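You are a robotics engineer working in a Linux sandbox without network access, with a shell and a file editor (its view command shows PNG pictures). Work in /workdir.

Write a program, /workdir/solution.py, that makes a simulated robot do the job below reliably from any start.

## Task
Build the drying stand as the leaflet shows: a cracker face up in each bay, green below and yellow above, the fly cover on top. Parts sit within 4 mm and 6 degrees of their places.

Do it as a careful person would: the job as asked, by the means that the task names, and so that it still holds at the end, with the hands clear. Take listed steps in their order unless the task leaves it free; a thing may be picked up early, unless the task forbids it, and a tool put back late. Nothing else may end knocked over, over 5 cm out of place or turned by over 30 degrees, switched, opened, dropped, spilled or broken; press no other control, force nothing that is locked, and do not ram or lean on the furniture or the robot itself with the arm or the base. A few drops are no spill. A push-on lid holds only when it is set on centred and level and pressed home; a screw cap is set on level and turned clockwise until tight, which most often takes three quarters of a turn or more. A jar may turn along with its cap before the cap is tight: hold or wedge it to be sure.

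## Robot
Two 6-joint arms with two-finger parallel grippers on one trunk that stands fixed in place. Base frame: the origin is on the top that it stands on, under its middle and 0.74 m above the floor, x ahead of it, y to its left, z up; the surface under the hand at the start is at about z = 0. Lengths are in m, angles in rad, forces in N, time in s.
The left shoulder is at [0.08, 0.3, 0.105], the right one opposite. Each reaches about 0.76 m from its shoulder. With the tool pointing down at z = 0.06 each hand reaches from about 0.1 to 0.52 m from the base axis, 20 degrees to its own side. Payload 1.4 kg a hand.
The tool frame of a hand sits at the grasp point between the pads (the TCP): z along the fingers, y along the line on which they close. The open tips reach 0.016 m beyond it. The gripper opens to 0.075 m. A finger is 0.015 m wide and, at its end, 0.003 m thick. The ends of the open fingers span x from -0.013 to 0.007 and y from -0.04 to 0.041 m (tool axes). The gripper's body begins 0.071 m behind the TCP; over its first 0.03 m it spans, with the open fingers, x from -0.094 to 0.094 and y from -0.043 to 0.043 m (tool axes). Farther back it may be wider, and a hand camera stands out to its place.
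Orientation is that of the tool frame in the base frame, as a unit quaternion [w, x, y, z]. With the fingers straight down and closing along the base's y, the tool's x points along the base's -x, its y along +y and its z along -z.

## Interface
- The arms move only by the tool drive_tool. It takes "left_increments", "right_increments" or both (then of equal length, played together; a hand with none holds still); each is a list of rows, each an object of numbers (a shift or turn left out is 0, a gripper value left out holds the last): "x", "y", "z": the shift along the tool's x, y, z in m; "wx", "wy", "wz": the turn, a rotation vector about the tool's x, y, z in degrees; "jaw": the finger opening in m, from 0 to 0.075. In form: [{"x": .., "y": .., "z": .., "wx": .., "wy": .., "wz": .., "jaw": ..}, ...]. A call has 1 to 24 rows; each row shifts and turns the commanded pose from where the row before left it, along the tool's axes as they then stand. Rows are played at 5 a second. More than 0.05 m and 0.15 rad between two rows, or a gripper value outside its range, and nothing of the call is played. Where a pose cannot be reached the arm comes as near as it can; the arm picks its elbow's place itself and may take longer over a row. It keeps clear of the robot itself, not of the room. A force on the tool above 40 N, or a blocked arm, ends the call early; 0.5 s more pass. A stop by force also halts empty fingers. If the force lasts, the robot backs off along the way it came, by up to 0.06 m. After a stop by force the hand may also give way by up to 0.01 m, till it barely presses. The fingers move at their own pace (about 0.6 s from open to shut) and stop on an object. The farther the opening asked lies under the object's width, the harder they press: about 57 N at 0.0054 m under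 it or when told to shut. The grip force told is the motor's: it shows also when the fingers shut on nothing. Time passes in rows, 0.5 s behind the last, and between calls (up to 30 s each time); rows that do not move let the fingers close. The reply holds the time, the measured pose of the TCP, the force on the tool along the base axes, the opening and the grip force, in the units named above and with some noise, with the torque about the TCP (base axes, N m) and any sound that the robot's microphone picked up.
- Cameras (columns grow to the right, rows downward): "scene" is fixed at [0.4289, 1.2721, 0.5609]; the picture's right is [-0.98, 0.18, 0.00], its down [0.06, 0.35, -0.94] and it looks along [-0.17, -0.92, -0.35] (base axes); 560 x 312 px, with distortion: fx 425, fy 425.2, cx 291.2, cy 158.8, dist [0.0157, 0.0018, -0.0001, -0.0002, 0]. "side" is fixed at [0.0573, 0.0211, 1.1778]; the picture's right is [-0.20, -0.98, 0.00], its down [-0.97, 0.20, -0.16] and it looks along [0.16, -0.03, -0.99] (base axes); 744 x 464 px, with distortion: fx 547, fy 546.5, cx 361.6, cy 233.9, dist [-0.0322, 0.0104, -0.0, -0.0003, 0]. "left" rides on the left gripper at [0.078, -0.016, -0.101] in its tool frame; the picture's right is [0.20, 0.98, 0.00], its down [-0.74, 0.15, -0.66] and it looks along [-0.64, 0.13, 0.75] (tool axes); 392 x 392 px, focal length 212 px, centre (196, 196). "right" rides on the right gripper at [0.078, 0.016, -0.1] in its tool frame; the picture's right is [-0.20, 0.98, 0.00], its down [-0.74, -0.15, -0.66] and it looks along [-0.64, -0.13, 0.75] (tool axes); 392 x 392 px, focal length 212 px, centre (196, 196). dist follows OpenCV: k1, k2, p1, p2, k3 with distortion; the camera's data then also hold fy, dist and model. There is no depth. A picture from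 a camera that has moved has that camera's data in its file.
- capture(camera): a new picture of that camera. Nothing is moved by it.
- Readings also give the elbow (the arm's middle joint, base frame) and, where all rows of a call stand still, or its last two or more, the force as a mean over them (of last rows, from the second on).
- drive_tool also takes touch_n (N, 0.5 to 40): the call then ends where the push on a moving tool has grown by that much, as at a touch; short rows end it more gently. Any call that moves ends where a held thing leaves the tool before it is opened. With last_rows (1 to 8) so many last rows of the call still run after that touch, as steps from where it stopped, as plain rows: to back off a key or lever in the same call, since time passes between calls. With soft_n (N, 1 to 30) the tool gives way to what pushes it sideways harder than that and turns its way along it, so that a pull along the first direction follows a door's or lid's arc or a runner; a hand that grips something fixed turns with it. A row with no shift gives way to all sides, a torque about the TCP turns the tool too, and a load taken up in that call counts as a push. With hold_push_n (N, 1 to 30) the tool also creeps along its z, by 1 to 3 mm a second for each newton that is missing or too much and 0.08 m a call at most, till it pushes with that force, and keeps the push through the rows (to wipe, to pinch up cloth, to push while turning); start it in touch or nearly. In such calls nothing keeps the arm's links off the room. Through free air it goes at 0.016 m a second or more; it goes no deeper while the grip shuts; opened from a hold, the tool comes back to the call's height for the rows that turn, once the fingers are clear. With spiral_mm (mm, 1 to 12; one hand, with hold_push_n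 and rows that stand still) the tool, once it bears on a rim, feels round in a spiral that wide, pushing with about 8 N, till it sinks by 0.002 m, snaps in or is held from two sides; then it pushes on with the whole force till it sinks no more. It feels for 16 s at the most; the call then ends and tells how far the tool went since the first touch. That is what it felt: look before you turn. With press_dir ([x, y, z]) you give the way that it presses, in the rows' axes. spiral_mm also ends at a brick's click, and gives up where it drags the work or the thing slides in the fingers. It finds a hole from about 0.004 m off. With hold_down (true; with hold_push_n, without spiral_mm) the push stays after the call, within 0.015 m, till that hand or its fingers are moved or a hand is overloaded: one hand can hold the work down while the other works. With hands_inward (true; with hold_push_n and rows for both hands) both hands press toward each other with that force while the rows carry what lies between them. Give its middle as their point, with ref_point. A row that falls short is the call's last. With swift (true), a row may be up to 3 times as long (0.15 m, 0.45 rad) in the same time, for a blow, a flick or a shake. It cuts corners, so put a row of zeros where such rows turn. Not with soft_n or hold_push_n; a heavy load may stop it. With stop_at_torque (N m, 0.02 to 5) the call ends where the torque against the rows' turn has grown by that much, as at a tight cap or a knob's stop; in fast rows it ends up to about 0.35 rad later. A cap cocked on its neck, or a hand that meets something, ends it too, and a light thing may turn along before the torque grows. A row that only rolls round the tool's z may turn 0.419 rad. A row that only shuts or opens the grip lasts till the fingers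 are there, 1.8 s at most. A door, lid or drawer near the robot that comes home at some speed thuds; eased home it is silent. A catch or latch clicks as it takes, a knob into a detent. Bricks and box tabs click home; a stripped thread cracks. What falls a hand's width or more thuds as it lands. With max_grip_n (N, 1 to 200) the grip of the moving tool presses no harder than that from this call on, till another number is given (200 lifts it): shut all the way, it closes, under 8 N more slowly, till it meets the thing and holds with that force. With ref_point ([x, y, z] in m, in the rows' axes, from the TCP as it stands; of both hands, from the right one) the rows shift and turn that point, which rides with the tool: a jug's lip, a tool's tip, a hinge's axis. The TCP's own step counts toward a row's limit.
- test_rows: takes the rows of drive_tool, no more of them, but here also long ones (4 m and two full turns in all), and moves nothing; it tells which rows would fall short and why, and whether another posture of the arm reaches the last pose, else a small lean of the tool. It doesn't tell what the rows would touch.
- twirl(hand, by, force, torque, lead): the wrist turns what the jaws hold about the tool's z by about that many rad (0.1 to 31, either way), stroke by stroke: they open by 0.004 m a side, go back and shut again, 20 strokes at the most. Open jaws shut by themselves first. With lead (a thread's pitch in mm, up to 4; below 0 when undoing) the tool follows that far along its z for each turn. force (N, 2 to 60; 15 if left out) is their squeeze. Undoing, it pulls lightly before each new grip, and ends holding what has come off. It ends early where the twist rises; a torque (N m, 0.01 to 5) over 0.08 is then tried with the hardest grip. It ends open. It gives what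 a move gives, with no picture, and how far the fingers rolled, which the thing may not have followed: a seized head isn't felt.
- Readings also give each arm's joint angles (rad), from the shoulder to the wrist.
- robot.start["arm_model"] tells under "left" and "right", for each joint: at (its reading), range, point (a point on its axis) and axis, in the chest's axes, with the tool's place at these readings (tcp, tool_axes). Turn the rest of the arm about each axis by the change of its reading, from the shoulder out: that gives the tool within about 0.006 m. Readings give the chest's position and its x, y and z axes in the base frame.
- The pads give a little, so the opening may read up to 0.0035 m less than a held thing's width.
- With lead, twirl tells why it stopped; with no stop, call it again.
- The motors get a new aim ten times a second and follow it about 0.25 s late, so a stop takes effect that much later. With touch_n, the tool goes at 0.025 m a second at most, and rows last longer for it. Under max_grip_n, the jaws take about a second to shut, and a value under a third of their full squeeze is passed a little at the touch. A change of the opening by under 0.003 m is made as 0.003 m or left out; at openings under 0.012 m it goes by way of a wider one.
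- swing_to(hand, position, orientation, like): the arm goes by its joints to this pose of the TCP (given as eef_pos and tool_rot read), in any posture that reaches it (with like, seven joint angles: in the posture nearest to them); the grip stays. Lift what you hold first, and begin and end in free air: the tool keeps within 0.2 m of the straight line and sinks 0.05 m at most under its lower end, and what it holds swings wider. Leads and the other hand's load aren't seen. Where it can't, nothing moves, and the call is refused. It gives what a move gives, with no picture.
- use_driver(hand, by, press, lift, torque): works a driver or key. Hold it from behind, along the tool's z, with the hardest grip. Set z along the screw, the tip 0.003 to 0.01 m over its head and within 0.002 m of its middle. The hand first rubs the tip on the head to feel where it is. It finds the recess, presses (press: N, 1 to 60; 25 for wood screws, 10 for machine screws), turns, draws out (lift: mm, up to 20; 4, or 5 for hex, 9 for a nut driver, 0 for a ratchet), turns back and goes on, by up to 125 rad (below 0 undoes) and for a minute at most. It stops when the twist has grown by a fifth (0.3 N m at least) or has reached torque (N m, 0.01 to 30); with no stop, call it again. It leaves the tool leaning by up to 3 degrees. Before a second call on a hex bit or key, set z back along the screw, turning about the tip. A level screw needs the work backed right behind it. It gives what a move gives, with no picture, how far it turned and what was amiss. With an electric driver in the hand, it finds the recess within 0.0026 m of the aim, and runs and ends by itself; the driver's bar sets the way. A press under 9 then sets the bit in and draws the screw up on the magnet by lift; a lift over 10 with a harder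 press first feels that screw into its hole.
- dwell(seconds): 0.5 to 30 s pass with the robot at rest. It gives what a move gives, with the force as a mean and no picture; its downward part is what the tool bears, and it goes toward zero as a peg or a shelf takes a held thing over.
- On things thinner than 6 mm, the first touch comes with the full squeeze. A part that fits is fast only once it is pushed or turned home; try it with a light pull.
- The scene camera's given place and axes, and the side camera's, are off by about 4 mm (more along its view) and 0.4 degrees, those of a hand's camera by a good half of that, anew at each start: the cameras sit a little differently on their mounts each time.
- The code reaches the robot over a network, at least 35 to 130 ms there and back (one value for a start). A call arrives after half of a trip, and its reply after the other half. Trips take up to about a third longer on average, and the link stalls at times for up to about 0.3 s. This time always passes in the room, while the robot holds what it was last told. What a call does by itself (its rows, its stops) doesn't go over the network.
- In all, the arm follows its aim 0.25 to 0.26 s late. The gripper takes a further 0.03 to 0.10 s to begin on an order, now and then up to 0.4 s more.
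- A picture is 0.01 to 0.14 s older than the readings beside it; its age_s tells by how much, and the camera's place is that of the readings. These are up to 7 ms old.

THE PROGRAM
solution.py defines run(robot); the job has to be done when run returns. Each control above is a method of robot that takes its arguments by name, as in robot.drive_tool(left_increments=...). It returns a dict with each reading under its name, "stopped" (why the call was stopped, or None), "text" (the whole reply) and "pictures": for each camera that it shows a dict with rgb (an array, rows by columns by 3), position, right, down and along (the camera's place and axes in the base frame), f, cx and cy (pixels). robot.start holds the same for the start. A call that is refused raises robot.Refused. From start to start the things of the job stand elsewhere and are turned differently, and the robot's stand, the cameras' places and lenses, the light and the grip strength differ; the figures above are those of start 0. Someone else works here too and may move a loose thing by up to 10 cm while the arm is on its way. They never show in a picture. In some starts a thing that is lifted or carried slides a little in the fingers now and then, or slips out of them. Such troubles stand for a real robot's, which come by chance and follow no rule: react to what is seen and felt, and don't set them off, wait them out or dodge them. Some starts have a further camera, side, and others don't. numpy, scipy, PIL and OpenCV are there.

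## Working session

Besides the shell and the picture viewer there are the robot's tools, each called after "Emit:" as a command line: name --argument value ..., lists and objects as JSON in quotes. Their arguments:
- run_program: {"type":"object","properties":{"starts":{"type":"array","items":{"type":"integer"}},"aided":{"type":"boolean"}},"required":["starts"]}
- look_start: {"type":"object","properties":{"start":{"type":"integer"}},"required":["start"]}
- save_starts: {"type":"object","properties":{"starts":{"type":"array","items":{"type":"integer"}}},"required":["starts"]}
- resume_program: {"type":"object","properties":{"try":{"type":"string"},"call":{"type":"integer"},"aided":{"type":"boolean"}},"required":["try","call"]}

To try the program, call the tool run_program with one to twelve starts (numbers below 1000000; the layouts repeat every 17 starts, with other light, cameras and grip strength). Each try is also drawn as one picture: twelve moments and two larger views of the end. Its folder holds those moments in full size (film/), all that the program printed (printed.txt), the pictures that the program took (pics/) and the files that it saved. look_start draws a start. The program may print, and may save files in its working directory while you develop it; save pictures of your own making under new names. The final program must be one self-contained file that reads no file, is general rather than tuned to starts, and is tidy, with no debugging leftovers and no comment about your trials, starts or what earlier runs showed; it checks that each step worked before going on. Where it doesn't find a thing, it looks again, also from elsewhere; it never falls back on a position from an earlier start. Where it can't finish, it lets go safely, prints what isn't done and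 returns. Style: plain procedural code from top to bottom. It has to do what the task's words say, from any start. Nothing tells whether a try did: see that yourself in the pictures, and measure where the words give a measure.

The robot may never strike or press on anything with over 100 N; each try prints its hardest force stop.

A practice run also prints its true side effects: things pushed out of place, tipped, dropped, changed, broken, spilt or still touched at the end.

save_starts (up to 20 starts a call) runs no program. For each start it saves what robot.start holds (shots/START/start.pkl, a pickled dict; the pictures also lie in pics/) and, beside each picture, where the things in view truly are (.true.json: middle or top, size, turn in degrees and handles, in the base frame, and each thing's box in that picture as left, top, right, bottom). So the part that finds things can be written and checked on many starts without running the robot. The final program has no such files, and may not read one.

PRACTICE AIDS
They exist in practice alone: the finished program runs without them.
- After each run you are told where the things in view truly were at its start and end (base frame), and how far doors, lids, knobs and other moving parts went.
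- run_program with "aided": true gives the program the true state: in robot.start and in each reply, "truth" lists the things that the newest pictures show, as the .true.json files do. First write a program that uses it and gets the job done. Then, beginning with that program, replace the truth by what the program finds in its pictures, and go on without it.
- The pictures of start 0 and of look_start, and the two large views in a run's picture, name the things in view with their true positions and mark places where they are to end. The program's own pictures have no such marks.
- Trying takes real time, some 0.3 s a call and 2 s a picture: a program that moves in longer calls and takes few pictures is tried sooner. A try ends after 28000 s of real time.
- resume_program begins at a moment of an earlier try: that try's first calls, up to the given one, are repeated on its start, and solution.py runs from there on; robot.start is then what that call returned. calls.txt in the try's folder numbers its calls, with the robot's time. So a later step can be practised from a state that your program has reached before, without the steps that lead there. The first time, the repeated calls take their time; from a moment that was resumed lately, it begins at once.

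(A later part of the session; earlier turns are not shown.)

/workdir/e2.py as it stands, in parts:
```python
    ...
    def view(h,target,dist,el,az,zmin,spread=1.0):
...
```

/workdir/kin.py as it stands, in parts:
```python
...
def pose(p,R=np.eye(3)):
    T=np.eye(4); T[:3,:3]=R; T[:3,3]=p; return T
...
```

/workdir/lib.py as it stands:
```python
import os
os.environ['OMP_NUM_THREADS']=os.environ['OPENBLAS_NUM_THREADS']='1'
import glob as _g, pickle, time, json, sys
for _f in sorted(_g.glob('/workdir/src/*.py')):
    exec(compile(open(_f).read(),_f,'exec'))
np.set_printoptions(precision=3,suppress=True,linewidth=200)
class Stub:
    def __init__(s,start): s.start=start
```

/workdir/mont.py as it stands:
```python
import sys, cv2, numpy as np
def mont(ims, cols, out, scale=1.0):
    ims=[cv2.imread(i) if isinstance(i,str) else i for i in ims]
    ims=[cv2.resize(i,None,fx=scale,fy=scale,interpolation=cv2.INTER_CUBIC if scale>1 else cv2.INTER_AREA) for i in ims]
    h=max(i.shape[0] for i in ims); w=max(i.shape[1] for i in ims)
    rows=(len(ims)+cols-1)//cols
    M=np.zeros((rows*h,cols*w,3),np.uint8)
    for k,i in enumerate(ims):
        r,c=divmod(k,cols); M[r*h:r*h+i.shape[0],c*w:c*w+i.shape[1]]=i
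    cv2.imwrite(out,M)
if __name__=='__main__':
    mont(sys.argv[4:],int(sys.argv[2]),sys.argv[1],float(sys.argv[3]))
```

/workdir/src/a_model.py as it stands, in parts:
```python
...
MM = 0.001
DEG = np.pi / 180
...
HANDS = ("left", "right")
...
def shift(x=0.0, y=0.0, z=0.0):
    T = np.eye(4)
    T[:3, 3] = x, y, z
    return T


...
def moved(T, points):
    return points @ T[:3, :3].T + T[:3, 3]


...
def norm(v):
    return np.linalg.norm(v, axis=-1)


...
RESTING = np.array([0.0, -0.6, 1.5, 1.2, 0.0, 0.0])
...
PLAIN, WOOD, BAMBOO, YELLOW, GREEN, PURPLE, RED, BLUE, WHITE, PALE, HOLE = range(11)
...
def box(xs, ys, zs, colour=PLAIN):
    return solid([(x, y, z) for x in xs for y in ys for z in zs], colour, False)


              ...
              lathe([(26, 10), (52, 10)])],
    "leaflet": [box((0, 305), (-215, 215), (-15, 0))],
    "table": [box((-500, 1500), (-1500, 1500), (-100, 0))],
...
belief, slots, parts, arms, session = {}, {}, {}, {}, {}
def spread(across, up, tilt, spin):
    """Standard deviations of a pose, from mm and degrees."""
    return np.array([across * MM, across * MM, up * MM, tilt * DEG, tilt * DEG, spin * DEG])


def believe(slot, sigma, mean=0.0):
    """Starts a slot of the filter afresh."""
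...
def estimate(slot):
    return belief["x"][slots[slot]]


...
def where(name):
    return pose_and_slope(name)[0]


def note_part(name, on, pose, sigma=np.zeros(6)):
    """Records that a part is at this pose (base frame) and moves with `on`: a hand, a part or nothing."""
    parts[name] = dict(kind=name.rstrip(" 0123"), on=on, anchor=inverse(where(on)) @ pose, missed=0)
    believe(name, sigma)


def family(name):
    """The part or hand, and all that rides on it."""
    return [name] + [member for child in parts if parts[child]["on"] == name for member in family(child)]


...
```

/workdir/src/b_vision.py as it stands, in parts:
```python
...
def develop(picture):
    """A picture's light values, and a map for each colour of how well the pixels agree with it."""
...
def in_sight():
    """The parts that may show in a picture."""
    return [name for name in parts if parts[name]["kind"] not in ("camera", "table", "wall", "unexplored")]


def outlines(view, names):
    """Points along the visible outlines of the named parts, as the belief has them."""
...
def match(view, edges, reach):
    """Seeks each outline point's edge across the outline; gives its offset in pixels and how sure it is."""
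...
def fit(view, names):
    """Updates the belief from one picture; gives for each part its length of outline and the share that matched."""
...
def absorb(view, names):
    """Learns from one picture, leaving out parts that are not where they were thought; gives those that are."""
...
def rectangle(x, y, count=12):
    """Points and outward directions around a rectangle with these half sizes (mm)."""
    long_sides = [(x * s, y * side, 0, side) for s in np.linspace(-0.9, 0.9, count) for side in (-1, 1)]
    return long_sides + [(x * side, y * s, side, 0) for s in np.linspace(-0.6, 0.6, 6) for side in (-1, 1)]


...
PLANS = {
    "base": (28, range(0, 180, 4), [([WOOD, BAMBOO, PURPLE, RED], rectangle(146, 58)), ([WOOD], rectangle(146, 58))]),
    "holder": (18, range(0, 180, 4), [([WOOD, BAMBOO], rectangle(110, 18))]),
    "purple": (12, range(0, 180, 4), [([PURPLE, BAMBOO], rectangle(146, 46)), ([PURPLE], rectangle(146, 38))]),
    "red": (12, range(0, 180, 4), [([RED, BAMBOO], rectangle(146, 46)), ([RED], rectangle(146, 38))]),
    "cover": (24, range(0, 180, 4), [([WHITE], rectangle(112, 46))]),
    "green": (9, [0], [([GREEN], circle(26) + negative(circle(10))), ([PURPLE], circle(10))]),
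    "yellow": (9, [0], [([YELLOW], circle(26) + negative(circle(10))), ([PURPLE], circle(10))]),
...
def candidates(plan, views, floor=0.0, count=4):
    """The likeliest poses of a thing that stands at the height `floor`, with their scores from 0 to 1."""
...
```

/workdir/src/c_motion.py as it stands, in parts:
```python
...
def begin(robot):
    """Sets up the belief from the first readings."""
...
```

View /workdir/v/m.png

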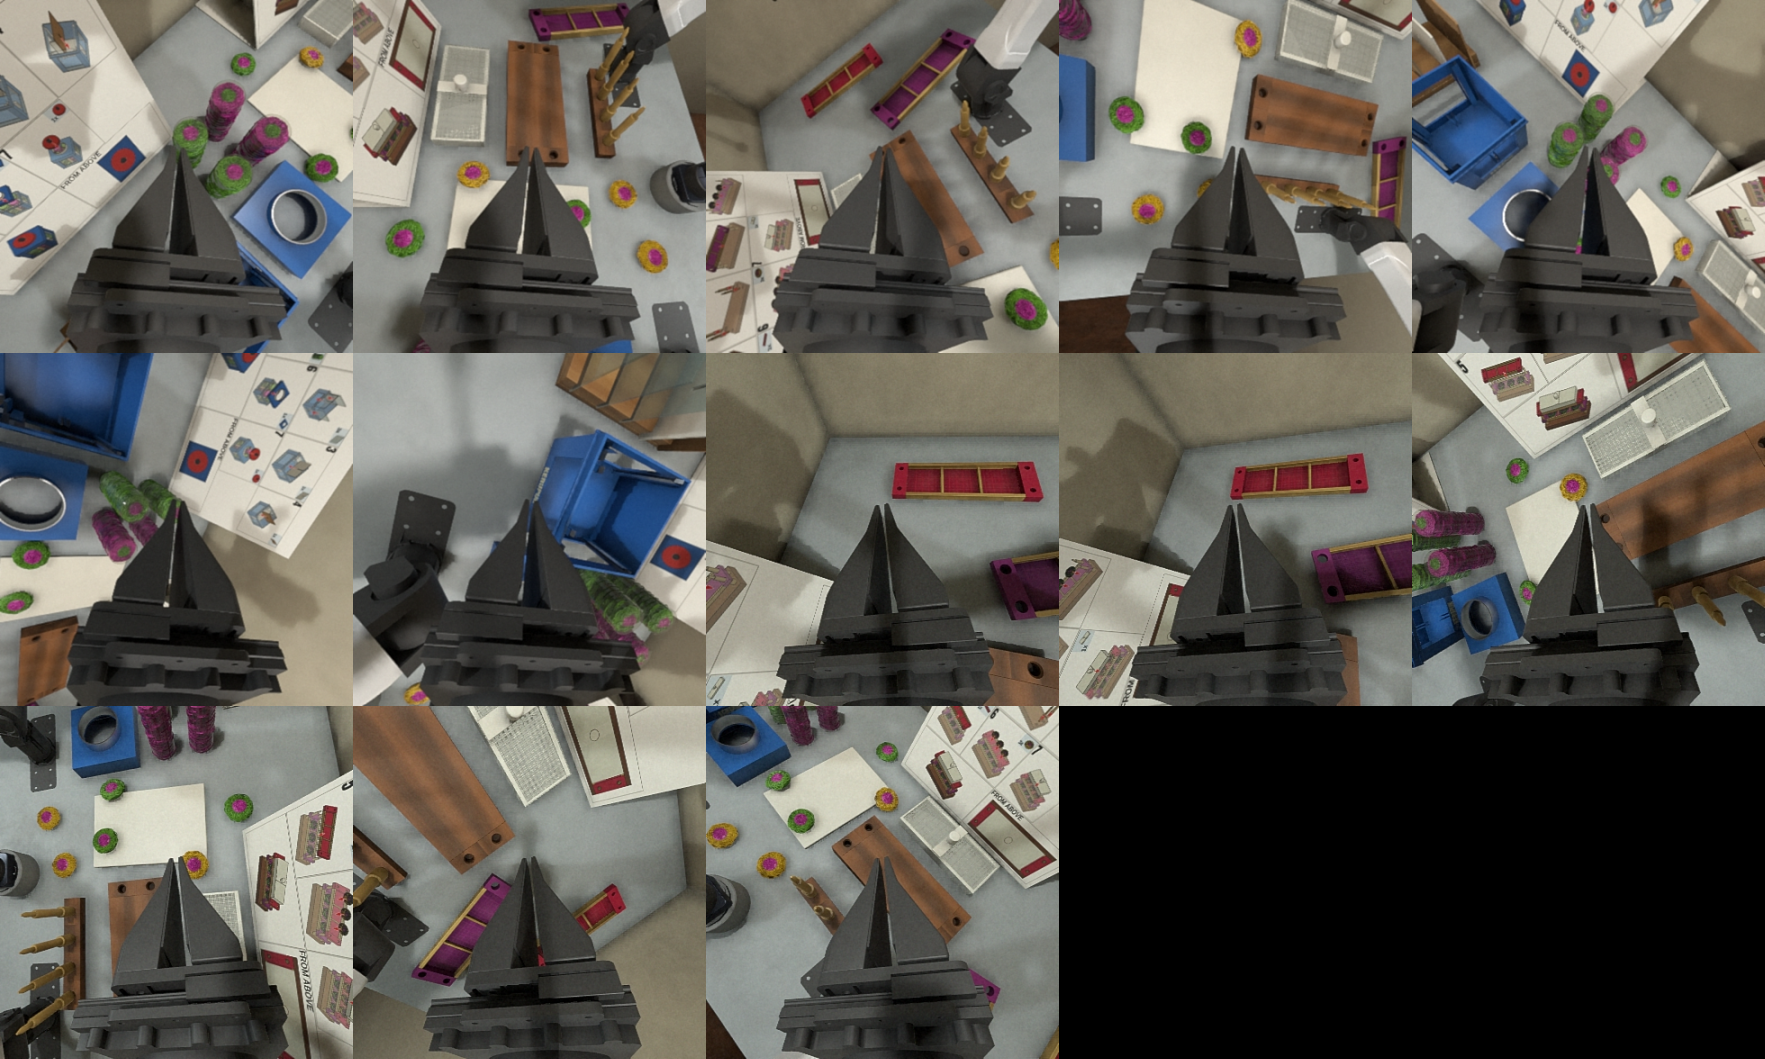

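```bash
cd /workdir && cat > t5.py <<'E'
import pickle,glob
for f in sorted(glob.glob('runs/006_*/survey.pkl'),key=lambda s:int(s.split('start')[1].split('/')[0])):
    d=pickle.load(open(f,'rb')); seen=set(); out=[]
    for t in d['truth']:
        k=(t['name'],tuple(t['centre']))
        if k in seen or any(w in t['name'] for w in ('small','frame','post','cover','base','board')): continue
        seen.add(k); out.append((t['name'],t['centre'],t['yaw'],t['size']))
    print(f, '; '.join('%s %s %d'%(n[:14],c[:2],y)+(str(s) if f.endswith('t2/survey.pkl') else '') for n,c,y,s in sorted(out)))
E
python3 t5.py
```

```text
runs/006_start0/survey.pkl blue tin top [0.283, 0.534] -90; pink cracker s [0.411, 0.493] -90; pink cracker s [0.493, 0.493] -90; stand leaflet [0.641, 0.06] -90
runs/006_start2/survey.pkl blue shop tin [0.266, 0.46] -90[0.142, 0.142, 0.115]; blue tin top [0.233, 0.284] -90[0.144, 0.144, 0.051]; green cracker  [0.361, 0.325] -90[0.05, 0.05, 0.126]; green cracker  [0.443, 0.325] -90[0.05, 0.05, 0.126]; pink cracker s [0.361, 0.243] -90[0.05, 0.05, 0.126]; stand leaflet [0.597, -0.177] -91[0.42, 0.193, 0.265]
runs/006_start3/survey.pkl blue shop tin [0.316, 0.51] -90; blue tin top [0.283, 0.334] -90; green cracker  [0.411, 0.375] -90; green cracker  [0.493, 0.375] -90; pink cracker s [0.411, 0.293] -90; stand leaflet [0.638, -0.126] -91
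runs/006_start6/survey.pkl blue shop tin [0.316, 0.51] -90; blue tin top [0.283, 0.334] -90; green cracker  [0.411, 0.375] -90; green cracker  [0.493, 0.375] -90; pink cracker s [0.411, 0.293] -90; stand leaflet [0.645, -0.226] -91
runs/006_start8/survey.pkl blue tin top [0.283, 0.534] -90; pink cracker s [0.411, 0.493] -90; pink cracker s [0.493, 0.493] -90; stand leaflet [0.641, 0.06] -90
runs/006_start10/survey.pkl blue tin top [0.283, 0.634] -90; pink cracker s [0.411, 0.593] -90; stand leaflet [0.646, 0.133] -90
runs/006_start11/survey.pkl blue tin top [0.283, 0.534] -90; pink cracker s [0.411, 0.493] -90; pink cracker s [0.493, 0.493] -90; stand leaflet [0.641, 0.06] -90
runs/006_start13/survey.pkl blue tin top [0.233, 0.584] -90; pink cracker s [0.361, 0.543] -90; pink cracker s [0.443, 0.543] -90; stand leaflet [0.594, 0.084] -88
runs/006_start15/survey.pkl blue shop tin [0.316, 0.51] -90; blue tin top [0.283, 0.334] -90; green cracker  [0.411, 0.375] -90; green cracker  [0.493, 0.375] -90; pink cracker s [0.411, 0.293] -90; stand leaflet [0.641, -0.14] -90
```

```bash
cd /workdir && cat > off.py <<'E'
exec(open('/workdir/lib.py').read())
from mont import mont
KIND={'drying stand base':'base','bamboo post':'post','purple net frame':'purple','red net frame':'red','small green cracker':'green','small yellow cracker':'yellow','white fly cover':'cover','post holder':'holder','stand leaflet':'leaflet'}
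def load(n,run='006'):
    d=pickle.load(open(f'/workdir/runs/{run}_start{n}/survey.pkl','rb'))
    begin(Stub(d['start']))
    views=[dict(develop(v['pic']),camera=v['camera'],arms=v['arms'],rgb=v['pic']['rgb']) for v in d['views']]
    for h in HANDS: arms[h]=dict(arms[h],q=RESTING.copy(),jaw=0.004)
    tr={}
    for t in d['truth']:
        if t['name'] in KIND: tr[KIND[t['name']],tuple(t['centre'])]=t
    return views,tr
MID={'base':14,'post':63.5,'purple':8,'red':8,'green':6,'yellow':6,'cover':26,'holder':10}
def errors(tr):
    out=[]
    for n in parts:
        k=parts[n]['kind']
        if k not in MID: continue
        T=where(n); c=moved(T,np.array([0,0,MID[k]*MM]))
        opts=[t for (kk,_),t in tr.items() if kk==k]
        if not opts: continue
        t=min(opts,key=lambda t:norm(c-t['centre']))
        e=(c-t['centre'])*1000; dy=(np.arctan2(T[1,0],T[0,0])/DEG-t['yaw']+90)%180-90
        out.append('%s(%.0f,%.0f,%.0f'%(n,*e)+(' y%.1f)'%dy if k not in('post','green','yellow') else ' t%.0f/%d)'%(np.arccos(min(1,T[2,2]))/DEG,t['tilt'])))
    return ' '.join(out)
def overlay(view,names=None,scale=2):
    now=dict(arms); arms.update(view['arms'])
    names=names or [n for n in in_sight() if parts[n]['kind'] in MID]
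    e=outlines(view,names); arms.update(now)
    im=cv2.resize(np.ascontiguousarray(view['rgb'][...,::-1]),None,fx=scale,fy=scale,interpolation=cv2.INTER_CUBIC)
    if len(e['px']):
        off,sure=match(view,e,np.full(len(e['px']),2.5))
        for p,o,s in zip(e['px'],off,sure):
            x,y=((p+0.5)*scale-0.5).round().astype(int); im[y,x]=(0,255,0) if s>0.3 and abs(o)<1.3 else (255,255,0)
            if scale>2: im[y:y+2,x:x+2]=im[y,x]
    return im
E
cat > t6.py <<'E'
exec(open('off.py').read())
for n in map(int,sys.argv[1:]):
    views,tr=load(n); t=time.time()
    for v in views: absorb(v,[])
    found=[candidates(PLANS['base'],[v],count=1)[0] for v in views]
    print(n,np.round([f[0] for f in found],2),round(time.time()-t,1))
    order=np.argsort([-f[0] for f in found])
    note_part('base',None,found[order[0]][1],spread(30,0,0,8))
    for i in order:
        p=absorb(views[i],['base']); print(i,p and 'ok',end='; ')
    print(errors(tr),round(time.time()-t,1))
    for h in HANDS: print(estimate(h+' joints')/DEG,np.sqrt(np.diag(belief['P']))[slots[h+' joints']]/DEG)
mont([overlay(v,scale=1) for v in views],5,'v/m.png',1)
E
python3 t6.py 0 2 3 6 8 10 11 13 15
```

```text
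0 [0.56 0.23 0.22 0.93 0.23 0.43 0.12 0.01 0.02 0.68 0.72 0.25 0.68] 6.4
3 ok; 10 ok; 12 ok; 9 ok; 0 ok; 5 ok; 11 []; 1 ok; 4 ok; 2 []; 6 []; 8 []; 7 []; base(9,-3,0 y-0.1) 6.6
[-0.064 -0.046  0.176 -2.981  1.149  2.95 ] [0.326 0.273 0.404 0.385 0.154 0.3  ]
[ 0.039 -0.243  0.279 -1.077  1.364 -0.821] [0.322 0.234 0.419 0.42  0.191 0.406]
2 [0.13 0.81 0.39 0.71 0.22 0.13 0.22 0.3  0.33 0.53 0.33 0.58 0.66] 6.2
1 ok; 3 ok; 12 ok; 11 ok; 9 ok; 2 ok; 8 []; 10 []; 7 []; 6 []; 4 []; 0 []; 5 []; base(10,2,0 y0.5) 6.5
[ 0.761  0.163  0.309 -3.537  0.789  1.105] [0.304 0.284 0.425 0.427 0.135 0.284]
[-0.951  0.187  0.651 -1.656 -1.217  4.085] [0.31  0.314 0.379 0.357 0.244 0.298]
3 [0.43 0.69 0.31 0.72 0.26 0.12 0.12 0.3  0.27 0.77 0.28 0.49 0.71] 6.1
9 ok; 3 ok; 12 ok; 1 ok; 11 ok; 0 ok; 2 ok; 7 []; 10 ok; 8 []; 4 ok; 5 []; 6 []; base(-5,3,0 y-0.3) 6.4
[0.32  0.074 0.738 0.725 0.692 2.649] [0.294 0.274 0.409 0.398 0.114 0.244]
[-0.299  0.209  0.843  0.353 -1.046  1.502] [0.295 0.276 0.351 0.333 0.152 0.256]
6 [0.4  0.71 0.27 0.76 0.18 0.16 0.16 0.3  0.27 0.77 0.29 0.44 0.72] 6.4
9 ok; 3 ok; 12 ok; 1 ok; 11 ok; 0 ok; 7 []; 10 ok; 2 ok; 8 []; 4 ok; 6 []; 5 []; base(5,4,0 y0.6) 6.6
[ 0.034  0.114  0.451 -1.633 -1.651 -0.873] [0.296 0.28  0.413 0.404 0.124 0.246]
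[-0.134  0.076  0.637 -0.932 -0.885  0.855] [0.297 0.274 0.354 0.34  0.153 0.255]
8 [0.57 0.34 0.33 0.66 0.32 0.39 0.11 0.   0.01 0.68 0.71 0.27 0.86] 6.4
12 ok; 10 ok; 9 ok; 3 ok; 0 ok; 5 ok; 1 ok; 2 []; 4 ok; 11 []; 6 []; 8 []; 7 []; base(-9,-2,0 y-0.0) 6.7
[ 0.327  0.389  0.72   3.252  2.863 -1.353] [0.328 0.251 0.395 0.361 0.134 0.288]
[-0.055 -0.087  0.414 -0.348  0.673  1.571] [0.324 0.233 0.42  0.408 0.183 0.423]
10 [0.76 0.43 0.3  0.72 0.34 0.42 0.22 0.14 0.12 0.62 0.7  0.32 0.58] 6.4
0 ok; 3 ok; 10 ok; 9 ok; 12 ok; 1 ok; 5 ok; 4 ok; 11 []; 2 []; 6 ok; 7 []; 8 []; base(-13,4,0 y0.4) 6.7
[-0.017 -0.129  0.619  2.755 -1.708  4.365] [0.332 0.271 0.388 0.343 0.121 0.277]
[-0.001  0.199  0.506  2.25  -0.356 -3.408] [0.328 0.271 0.419 0.421 0.194 0.487]
11 [0.76 0.4  0.33 0.95 0.34 0.26 0.11 0.   0.08 0.6  0.71 0.23 0.78] 6.3
3 ok; 12 ok; 0 ok; 10 ok; 9 ok; 1 ok; 4 ok; 2 []; 5 ok; 11 []; 6 []; 8 []; 7 []; base(0,3,0 y0.0) 6.6
[-0.17   0.199  0.719  2.145 -1.033  2.193] [0.326 0.25  0.397 0.358 0.139 0.282]
[ 0.463 -0.072  0.15  -2.502  1.496 -1.464] [0.322 0.234 0.417 0.406 0.171 0.42 ]
13 [0.52 0.32 0.23 0.84 0.21 0.55 0.14 0.04 0.04 0.47 0.54 0.3  0.62] 6.4
3 ok; 12 ok; 5 ok; 10 ok; 0 ok; 9 ok; 1 ok; 11 []; 2 ok; 4 []; 6 []; 7 []; 8 []; base(1,0,0 y-0.6) 6.7
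[-0.192  0.134  0.637  0.732  0.068  6.035] [0.335 0.273 0.395 0.366 0.139 0.267]
[ 0.452  0.338  0.327 -1.555  2.754 -1.867] [0.328 0.268 0.415 0.432 0.218 0.512]
15 [0.35 0.67 0.27 0.81 0.17 0.16 0.15 0.23 0.27 0.76 0.29 0.48 0.51] 6.4
3 ok; 9 ok; 1 ok; 12 ok; 11 ok; 0 ok; 10 ok; 2 ok; 8 []; 7 []; 4 []; 5 []; 6 []; base(-4,1,0 y-0.1) 6.7
[-0.076  0.023  0.348 -1.524  0.015 -0.899] [0.296 0.281 0.426 0.414 0.126 0.254]
[-0.095  0.018  1.268  2.015 -0.032 -1.124] [0.297 0.273 0.344 0.329 0.148 0.255]
```

```bash
cd /workdir && python3 - <<'E'
s=open('src/a_model.py').read()
s=s.replace('''    "leaflet": [box((0, 305)''','''    "board": [box((-122.5, 122.5), (-82.5, 82.5), (0, 8), WHITE)],
    "leaflet": [box((0, 305)''')
open('src/a_model.py','w').write(s)
s=open('src/b_vision.py').read()
s=s.replace('''    "green": (9,''','''    "board": (8, range(0, 180, 4), [([WHITE], rectangle(122.5, 82.5))]),
    "green": (9,''')
open('src/b_vision.py','w').write(s)
s=open('off.py').read()
s=s.replace("'stand leaflet':'leaflet'}","'stand leaflet':'leaflet','cracker board':'board'}").replace("'holder':10}","'holder':10,'board':4}").replace("-t['yaw']+90)%180-90","-t['yaw']+90*(k!='board'))%180-90")
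s=s.replace("e=(c-t['centre'])*1000;","e=(c-t['centre'])*1000-off*(k!='base'); off=e*[1,1,0] if k=='base' else off;").replace("    out=[]\n","    out=[]; off=0\n")
open('off.py','w').write(s)
E
cat > t7.py <<'E'
exec(open('off.py').read())
def calibrate(views):
    for v in views: absorb(v,[])
    found=[candidates(PLANS['base'],[v],count=1)[0] for v in views]
    order=np.argsort([-f[0] for f in found])
    note_part('base',None,found[order[0]][1],spread(30,0,0,8))
    for i in order: absorb(views[i],['base'])
    for v in views: absorb(v,[])
if __name__=='__main__':
  for n in map(int,sys.argv[1:]):
    views,tr=load(n); t=time.time()
    calibrate(views)
    off=where('base')[:2,3]-[t_['centre'][:2] for (k,_),t_ in tr.items() if k=='base'][0]
    print('==',n)
    for k in ('holder','purple','red','cover','board','green','yellow','leaflet'):
        c=candidates(PLANS[k],views,count=5 if k in('green','yellow') else 2)
        T=np.array([t_['centre'][:2] for (kk,_),t_ in tr.items() if kk==k]).reshape(-1,2)
        if k=='leaflet': print(k,[(round(float(s),2),((p[:2,3]-off-T[0])*1000).round()) for s,p in c])
        elif len(T): print(k,' '.join('%.2f/%d'%(s,1000*norm(T-(p[:2,3]-off)).min()) for s,p in c),end='; ')
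    print(round(time.time()-t,1))
E
python3 t7.py 0 2 3 6 8 10 11 13 15
```

```text
== 0
holder 0.75/3 0.47/42; purple 0.66/3 0.39/110; red 0.64/1 0.38/110; cover 0.94/0 0.81/119; board 0.83/4 0.71/300; green 0.82/2 0.78/3 0.73/7 0.48/217 0.46/156; yellow 0.73/1 0.66/0 0.56/2 0.47/149 0.42/89; leaflet [(0.95, array([-100.,    1.])), (0.48, array([-100., -151.]))]
11.6
== 2
holder 0.68/5 0.45/190; purple 0.52/2 0.32/120; red 0.51/8 0.30/120; cover 0.82/2 0.73/347; board 0.80/5 0.67/51; green 0.72/2 0.69/3 0.68/2 0.41/161 0.39/110; yellow 0.64/2 0.62/3 0.58/2 0.41/144 0.36/164; leaflet [(0.92, array([-97.,   5.])), (0.48, array([-97., 157.]))]
11.3
== 3
holder 0.79/2 0.46/65; purple 0.62/0 0.36/112; red 0.64/4 0.35/114; cover 0.88/2 0.76/350; board 0.79/4 0.68/452; green 0.79/3 0.60/3 0.56/9 0.47/173 0.38/154; yellow 0.75/1 0.60/4 0.59/2 0.46/175 0.33/165; leaflet [(0.96, array([-95.,   1.])), (0.48, array([-95., 153.]))]
10.9
== 6
holder 0.76/4 0.51/425; purple 0.59/5 0.33/117; red 0.59/5 0.31/118; cover 0.85/2 0.78/156; board 0.78/2 0.66/64; green 0.84/1 0.61/5 0.52/9 0.47/161 0.37/126; yellow 0.76/0 0.60/3 0.59/2 0.47/161 0.31/150; leaflet [(0.91, array([-92.,   0.])), (0.48, array([ -92., -152.]))]
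11.5
== 8
holder 0.75/4 0.45/198; purple 0.66/1 0.38/110; red 0.66/2 0.36/111; cover 0.87/2 0.73/45; board 0.73/1 0.66/535; green 0.81/3 0.76/0 0.66/1 0.50/229 0.46/249; yellow 0.72/0 0.60/3 0.56/2 0.45/190 0.40/146; leaflet [(0.91, array([-98.,   0.])), (0.46, array([-98., 152.]))]
11.1
== 10
holder 0.70/3 0.46/87; purple 0.67/4 0.39/116; red 0.70/8 0.42/116; cover 0.92/6 0.73/363; board 0.87/5 0.76/339; green 0.86/3 0.84/3 0.80/2 0.46/317 0.45/153; yellow 0.74/3 0.71/4 0.59/3 0.46/111 0.46/150; leaflet [(0.92, array([-95.,   1.])), (0.48, array([ -99., -151.]))]
11.3
== 11
holder 0.76/2 0.46/39; purple 0.67/0 0.39/114; red 0.66/3 0.39/111; cover 0.89/2 0.80/237; board 0.75/3 0.68/36; green 0.80/1 0.77/3 0.71/1 0.41/90 0.36/128; yellow 0.71/2 0.60/2 0.57/1 0.45/93 0.44/105; leaflet [(0.93, array([-95.,  -1.])), (0.48, array([ -95., -153.]))]
11.1
== 13
holder 0.75/1 0.46/40; purple 0.68/0 0.39/115; red 0.67/4 0.37/113; cover 0.87/1 0.81/288; board 0.78/2 0.73/336; green 0.84/2 0.76/5 0.73/1 0.46/289 0.43/243; yellow 0.75/1 0.67/3 0.64/5 0.46/293 0.40/125; leaflet [(0.94, array([-97.,  -2.])), (0.48, array([ -93., -154.]))]
11.5
== 15
holder 0.74/1 0.49/42; purple 0.63/0 0.36/112; red 0.61/4 0.33/113; cover 0.89/2 0.76/448; board 0.87/2 0.67/359; green 0.81/2 0.58/3 0.53/5 0.47/223 0.46/129; yellow 0.79/0 0.69/0 0.56/1 0.46/214 0.28/255; leaflet [(0.94, array([-99.,   1.])), (0.47, array([-99., 153.]))]
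11.5
```

```bash
cd /workdir && cat > t8.py <<'E'
exec(open('t7.py').read().split("if __name__")[0])
LOOSE={'green':spread(6,5,9,0),'yellow':spread(6,5,9,0)}
def trial(name,pose,views):
    kind=name.rstrip(' 0123')
    note_part(name,None,pose,LOOSE.get(kind,spread(6,0,0,3)))
    if kind=='holder':
        for i,x in enumerate((-82.5,-27.5,27.5,82.5)): note_part(f'post {i}',name,pose@shift(x*MM,0,5*MM),spread(0.3,0,0.5,0))
    res=[]
    for v in views:
        now=dict(arms); arms.update(v['arms']); b=dict(x=belief['x'].copy(),P=belief['P'].copy())
        for h in HANDS: believe(h+' play',np.array([0.06, 0.04, 0.04, 0.06, 0.09, 0.07]) * DEG)
        r=fit(v,family(name)).get(name)
        if r and r[0]>10: res.append(r)
        if not r or r[1]<0.45: belief.update(b)
        arms.update(now)
    return res
for n in map(int,sys.argv[1:]):
    views,tr=load(n); t=time.time()
    calibrate(views)
    print('==',n)
    for k in ('holder','purple','red','board','cover','green','yellow'):
        c=candidates(PLANS[k],views,count=5 if k in('green','yellow') else 2)
        N=3 if k in('green','yellow') else 1
        o=[]
        for j in list(range(N,len(c)))+list(range(N)):
            name=k if N==1 else f'{k} {j%3}'
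            r=trial(name,c[j][1],views)
            o.append(('T' if j<N else 'f')+'%d:%.2f'%(len(r),sum(a*b for a,b in r)/max(1,sum(a for a,b in r))))
        print(k,*o,end='; ')
    print(); print(errors(tr),round(time.time()-t,1))
mont([overlay(v,scale=2) for v in [views[i] for i in (1,3,9,10)]],2,'v/m.png',1)
E
python3 t8.py 0 2 3 6 8 10 11 13 15
```

```text
== 0
holder f6:0.58 T7:0.94; purple f8:0.37 T9:0.89; red f8:0.31 T7:0.90; board f7:0.46 T7:0.67; cover f6:0.40 T7:0.71; green f2:0.13 f4:0.22 T4:0.79 T4:0.72 T4:0.87; yellow f4:0.21 f2:0.00 T4:0.72 T4:0.56 T5:0.57; 
base(11,-2,0 y-0.1) holder(1,1,0 y0.1) post 0(0,1,-1 t0/0) post 1(0,1,-1 t0/0) post 2(-0,1,-1 t0/0) post 3(-0,1,-1 t0/0) purple(-0,0,0 y-0.4) red(-1,0,0 y-0.7) board(-0,0,0 y0.4) cover(1,-0,0 y-0.5) green 0(2,1,-1 t7/0) green 1(2,1,2 t4/13) green 2(2,0,-2 t4/15) yellow 0(-0,3,0 t5/0) yellow 1(-1,-2,-1 t2/0) yellow 2(0,-1,-1 t9/12) 14.0
== 2
holder f2:0.94 T7:0.95; purple f7:0.34 T6:0.89; red f3:0.41 T4:0.96; board f8:0.38 T9:0.63; cover f5:0.23 T9:0.73; green f4:0.24 f3:0.20 T6:0.75 T6:0.76 T6:0.70; yellow f6:0.25 f3:0.00 T4:0.82 T3:0.82 T7:0.73; 
base(10,3,0 y0.2) holder(0,-0,0 y0.4) post 0(-1,-1,-1 t0/0) post 1(-0,-1,-1 t0/0) post 2(-0,-1,-1 t0/0) post 3(-1,-1,-1 t0/0) purple(1,-1,0 y0.1) red(-0,-1,0 y0.4) board(-2,-2,0 y-0.1) cover(0,2,0 y-0.0) green 0(-1,-0,-2 t8/0) green 1(-3,0,-2 t1/0) green 2(-3,-1,1 t6/14) yellow 0(0,-2,1 t5/0) yellow 1(1,-0,0 t6/0) yellow 2(-0,-0,-1 t11/14) 13.7
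== 3
holder f7:0.70 T7:0.97; purple f8:0.31 T8:0.94; red f5:0.34 T5:0.94; board f7:0.26 T8:0.58; cover f7:0.36 T9:0.71; green f4:0.23 f6:0.23 T4:0.79 T7:0.71 T4:0.70; yellow f1:0.12 f2:0.00 T4:0.76 T6:0.65 T5:0.75; 
base(-4,4,0 y-0.2) holder(0,-1,0 y0.4) post 0(1,-1,-1 t0/0) post 1(0,-0,-1 t0/0) post 2(0,-1,-1 t0/0) post 3(0,-1,-1 t0/0) purple(1,-0,0 y0.4) red(2,-0,0 y-0.2) board(0,-0,0 y-0.2) cover(0,1,0 y0.2) green 0(1,-2,2 t7/0) green 1(-2,1,0 t7/0) green 2(-0,1,1 t8/13) yellow 0(0,1,-0 t3/0) yellow 1(1,1,-0 t1/0) yellow 2(-0,1,1 t2/0) 13.2
== 6
holder f5:0.24 T7:0.96; purple f8:0.30 T8:0.89; red f4:0.34 T4:0.94; board f7:0.44 T8:0.74; cover f10:0.52 T9:0.68; green f4:0.18 f7:0.25 T4:0.88 T6:0.69 T6:0.75; yellow f0:0.00 f2:0.00 T4:0.76 T7:0.52 T7:0.56; 
base(5,4,0 y0.6) holder(1,-1,0 y0.7) post 0(2,-1,-1 t0/0) post 1(1,-1,-1 t0/0) post 2(1,-1,-1 t0/0) post 3(0,-2,-1 t0/0) purple(3,0,0 y0.5) red(4,1,0 y0.6) board(-1,2,0 y0.4) cover(1,2,0 y0.6) green 0(-0,-1,2 t7/0) green 1(-2,2,-0 t8/16) green 2(-1,2,1 t9/16) yellow 0(-1,0,1 t4/0) yellow 1(-0,3,-4 t7/0) yellow 2(0,-1,-3 t5/0) 13.8
== 8
holder f1:1.00 T7:0.96; purple f9:0.36 T9:0.88; red f7:0.32 T6:0.95; board f7:0.31 T8:0.67; cover f7:0.51 T7:0.72; green f1:0.38 f4:0.23 T3:0.93 T3:0.66 T4:0.74; yellow f3:0.25 f1:0.00 T4:0.81 T5:0.65 T6:0.67; 
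base(-8,-3,0 y-0.0) holder(0,0,0 y-0.2) post 0(0,-0,-1 t0/0) post 1(-0,0,-1 t0/0) post 2(1,0,-1 t0/0) post 3(0,0,-1 t0/0) purple(-1,-0,0 y-0.2) red(-1,-0,0 y-0.3) board(1,1,0 y-0.2) cover(0,0,0 y-0.1) green 0(0,-1,2 t8/0) green 1(0,0,1 t4/12) green 2(-1,1,2 t7/0) yellow 0(2,1,2 t5/0) yellow 1(1,0,-1 t7/12) yellow 2(2,-1,0 t2/0) 13.7
== 10
holder f8:0.59 T7:0.92; purple f7:0.36 T9:0.93; red f8:0.31 T7:0.88; board f8:0.55 T5:0.82; cover f6:0.20 T9:0.75; green f4:0.22 f4:0.21 T3:0.71 T3:0.96 T3:0.73; yellow f0:0.00 f2:0.23 T5:0.72 T4:0.70 T4:0.66; 
base(-12,3,0 y0.5) holder(0,-2,0 y0.8) post 0(2,-2,-1 t0/0) post 1(1,-2,-1 t0/0) post 2(0,-2,-1 t0/0) post 3(-1,-2,-1 t0/0) purple(4,-0,0 y1.0) red(6,-0,0 y1.0) board(-3,1,0 y0.8) cover(1,1,0 y0.4) green 0(-4,-2,-2 t6/0) green 1(-4,4,2 t9/0) green 2(-5,1,1 t8/0) yellow 0(-2,-3,1 t2/0) yellow 1(3,-2,1 t4/0) yellow 2(-1,3,0 t8/15) 13.2
== 11
holder f7:0.61 T7:0.96; purple f9:0.34 T9:0.95; red f7:0.28 T7:0.90; board f8:0.54 T8:0.66; cover f8:0.34 T7:0.71; green f5:0.24 f4:0.21 T3:0.73 T5:0.88 T4:0.70; yellow f0:0.00 f3:0.22 T5:0.74 T4:0.67 T7:0.73; 
base(0,3,0 y-0.1) holder(0,-1,0 y0.1) post 0(0,-1,-1 t0/0) post 1(0,-1,-1 t0/0) post 2(0,-0,-1 t0/0) post 3(-0,-0,-1 t0/0) purple(1,-1,0 y0.0) red(0,-1,0 y0.0) board(-0,2,0 y-0.4) cover(-0,0,0 y0.6) green 0(0,-1,-1 t3/9) green 1(-2,1,1 t9/0) green 2(-1,2,-1 t7/0) yellow 0(-1,-0,-1 t7/10) yellow 1(-0,1,-1 t6/0) yellow 2(0,-1,-0 t4/0) 13.1
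== 13
holder f6:0.54 T7:0.93; purple f7:0.38 T8:0.93; red f6:0.34 T6:0.94; board f7:0.28 T5:0.79; cover f3:0.28 T8:0.72; green f2:0.27 f1:0.19 T3:0.70 T3:0.73 T4:0.68; yellow f2:0.32 f0:0.00 T2:0.86 T6:0.70 T3:0.70; 
base(2,2,0 y-0.5) holder(0,-0,0 y0.3) post 0(0,-0,-1 t0/0) post 1(0,0,-1 t0/0) post 2(0,0,-1 t0/0) post 3(1,0,-1 t0/0) purple(-1,0,0 y-0.1) red(-1,-1,0 y-0.6) board(1,-1,0 y0.5) cover(-1,-0,0 y-0.5) green 0(2,-1,1 t6/0) green 1(0,-0,-0 t9/0) green 2(-1,-0,2 t7/0) yellow 0(2,1,2 t3/0) yellow 1(2,-1,-2 t6/12) yellow 2(1,0,0 t7/15) 12.9
== 15
holder f7:0.66 T7:0.95; purple f8:0.33 T8:0.97; red f4:0.39 T4:0.96; board f7:0.42 T8:0.77; cover f5:0.36 T9:0.73; green f4:0.24 f6:0.26 T4:0.82 T6:0.75 T5:0.74; yellow f0:0.00 f4:0.15 T4:0.79 T6:0.81 T6:0.79; 
base(-5,1,0 y-0.2) holder(1,0,0 y0.1) post 0(0,0,-1 t0/0) post 1(-0,-0,-1 t0/0) post 2(0,-0,-1 t0/0) post 3(1,0,-1 t0/0) purple(-0,-1,0 y-0.4) red(-1,-0,0 y-0.6) board(2,1,0 y-0.1) cover(-0,-0,0 y-0.1) green 0(2,-0,3 t6/0) green 1(1,2,2 t5/0) green 2(3,-0,2 t5/12) yellow 0(-0,-0,1 t3/0) yellow 1(1,-1,1 t4/0) yellow 2(1,2,2 t1/0) 11.9
```

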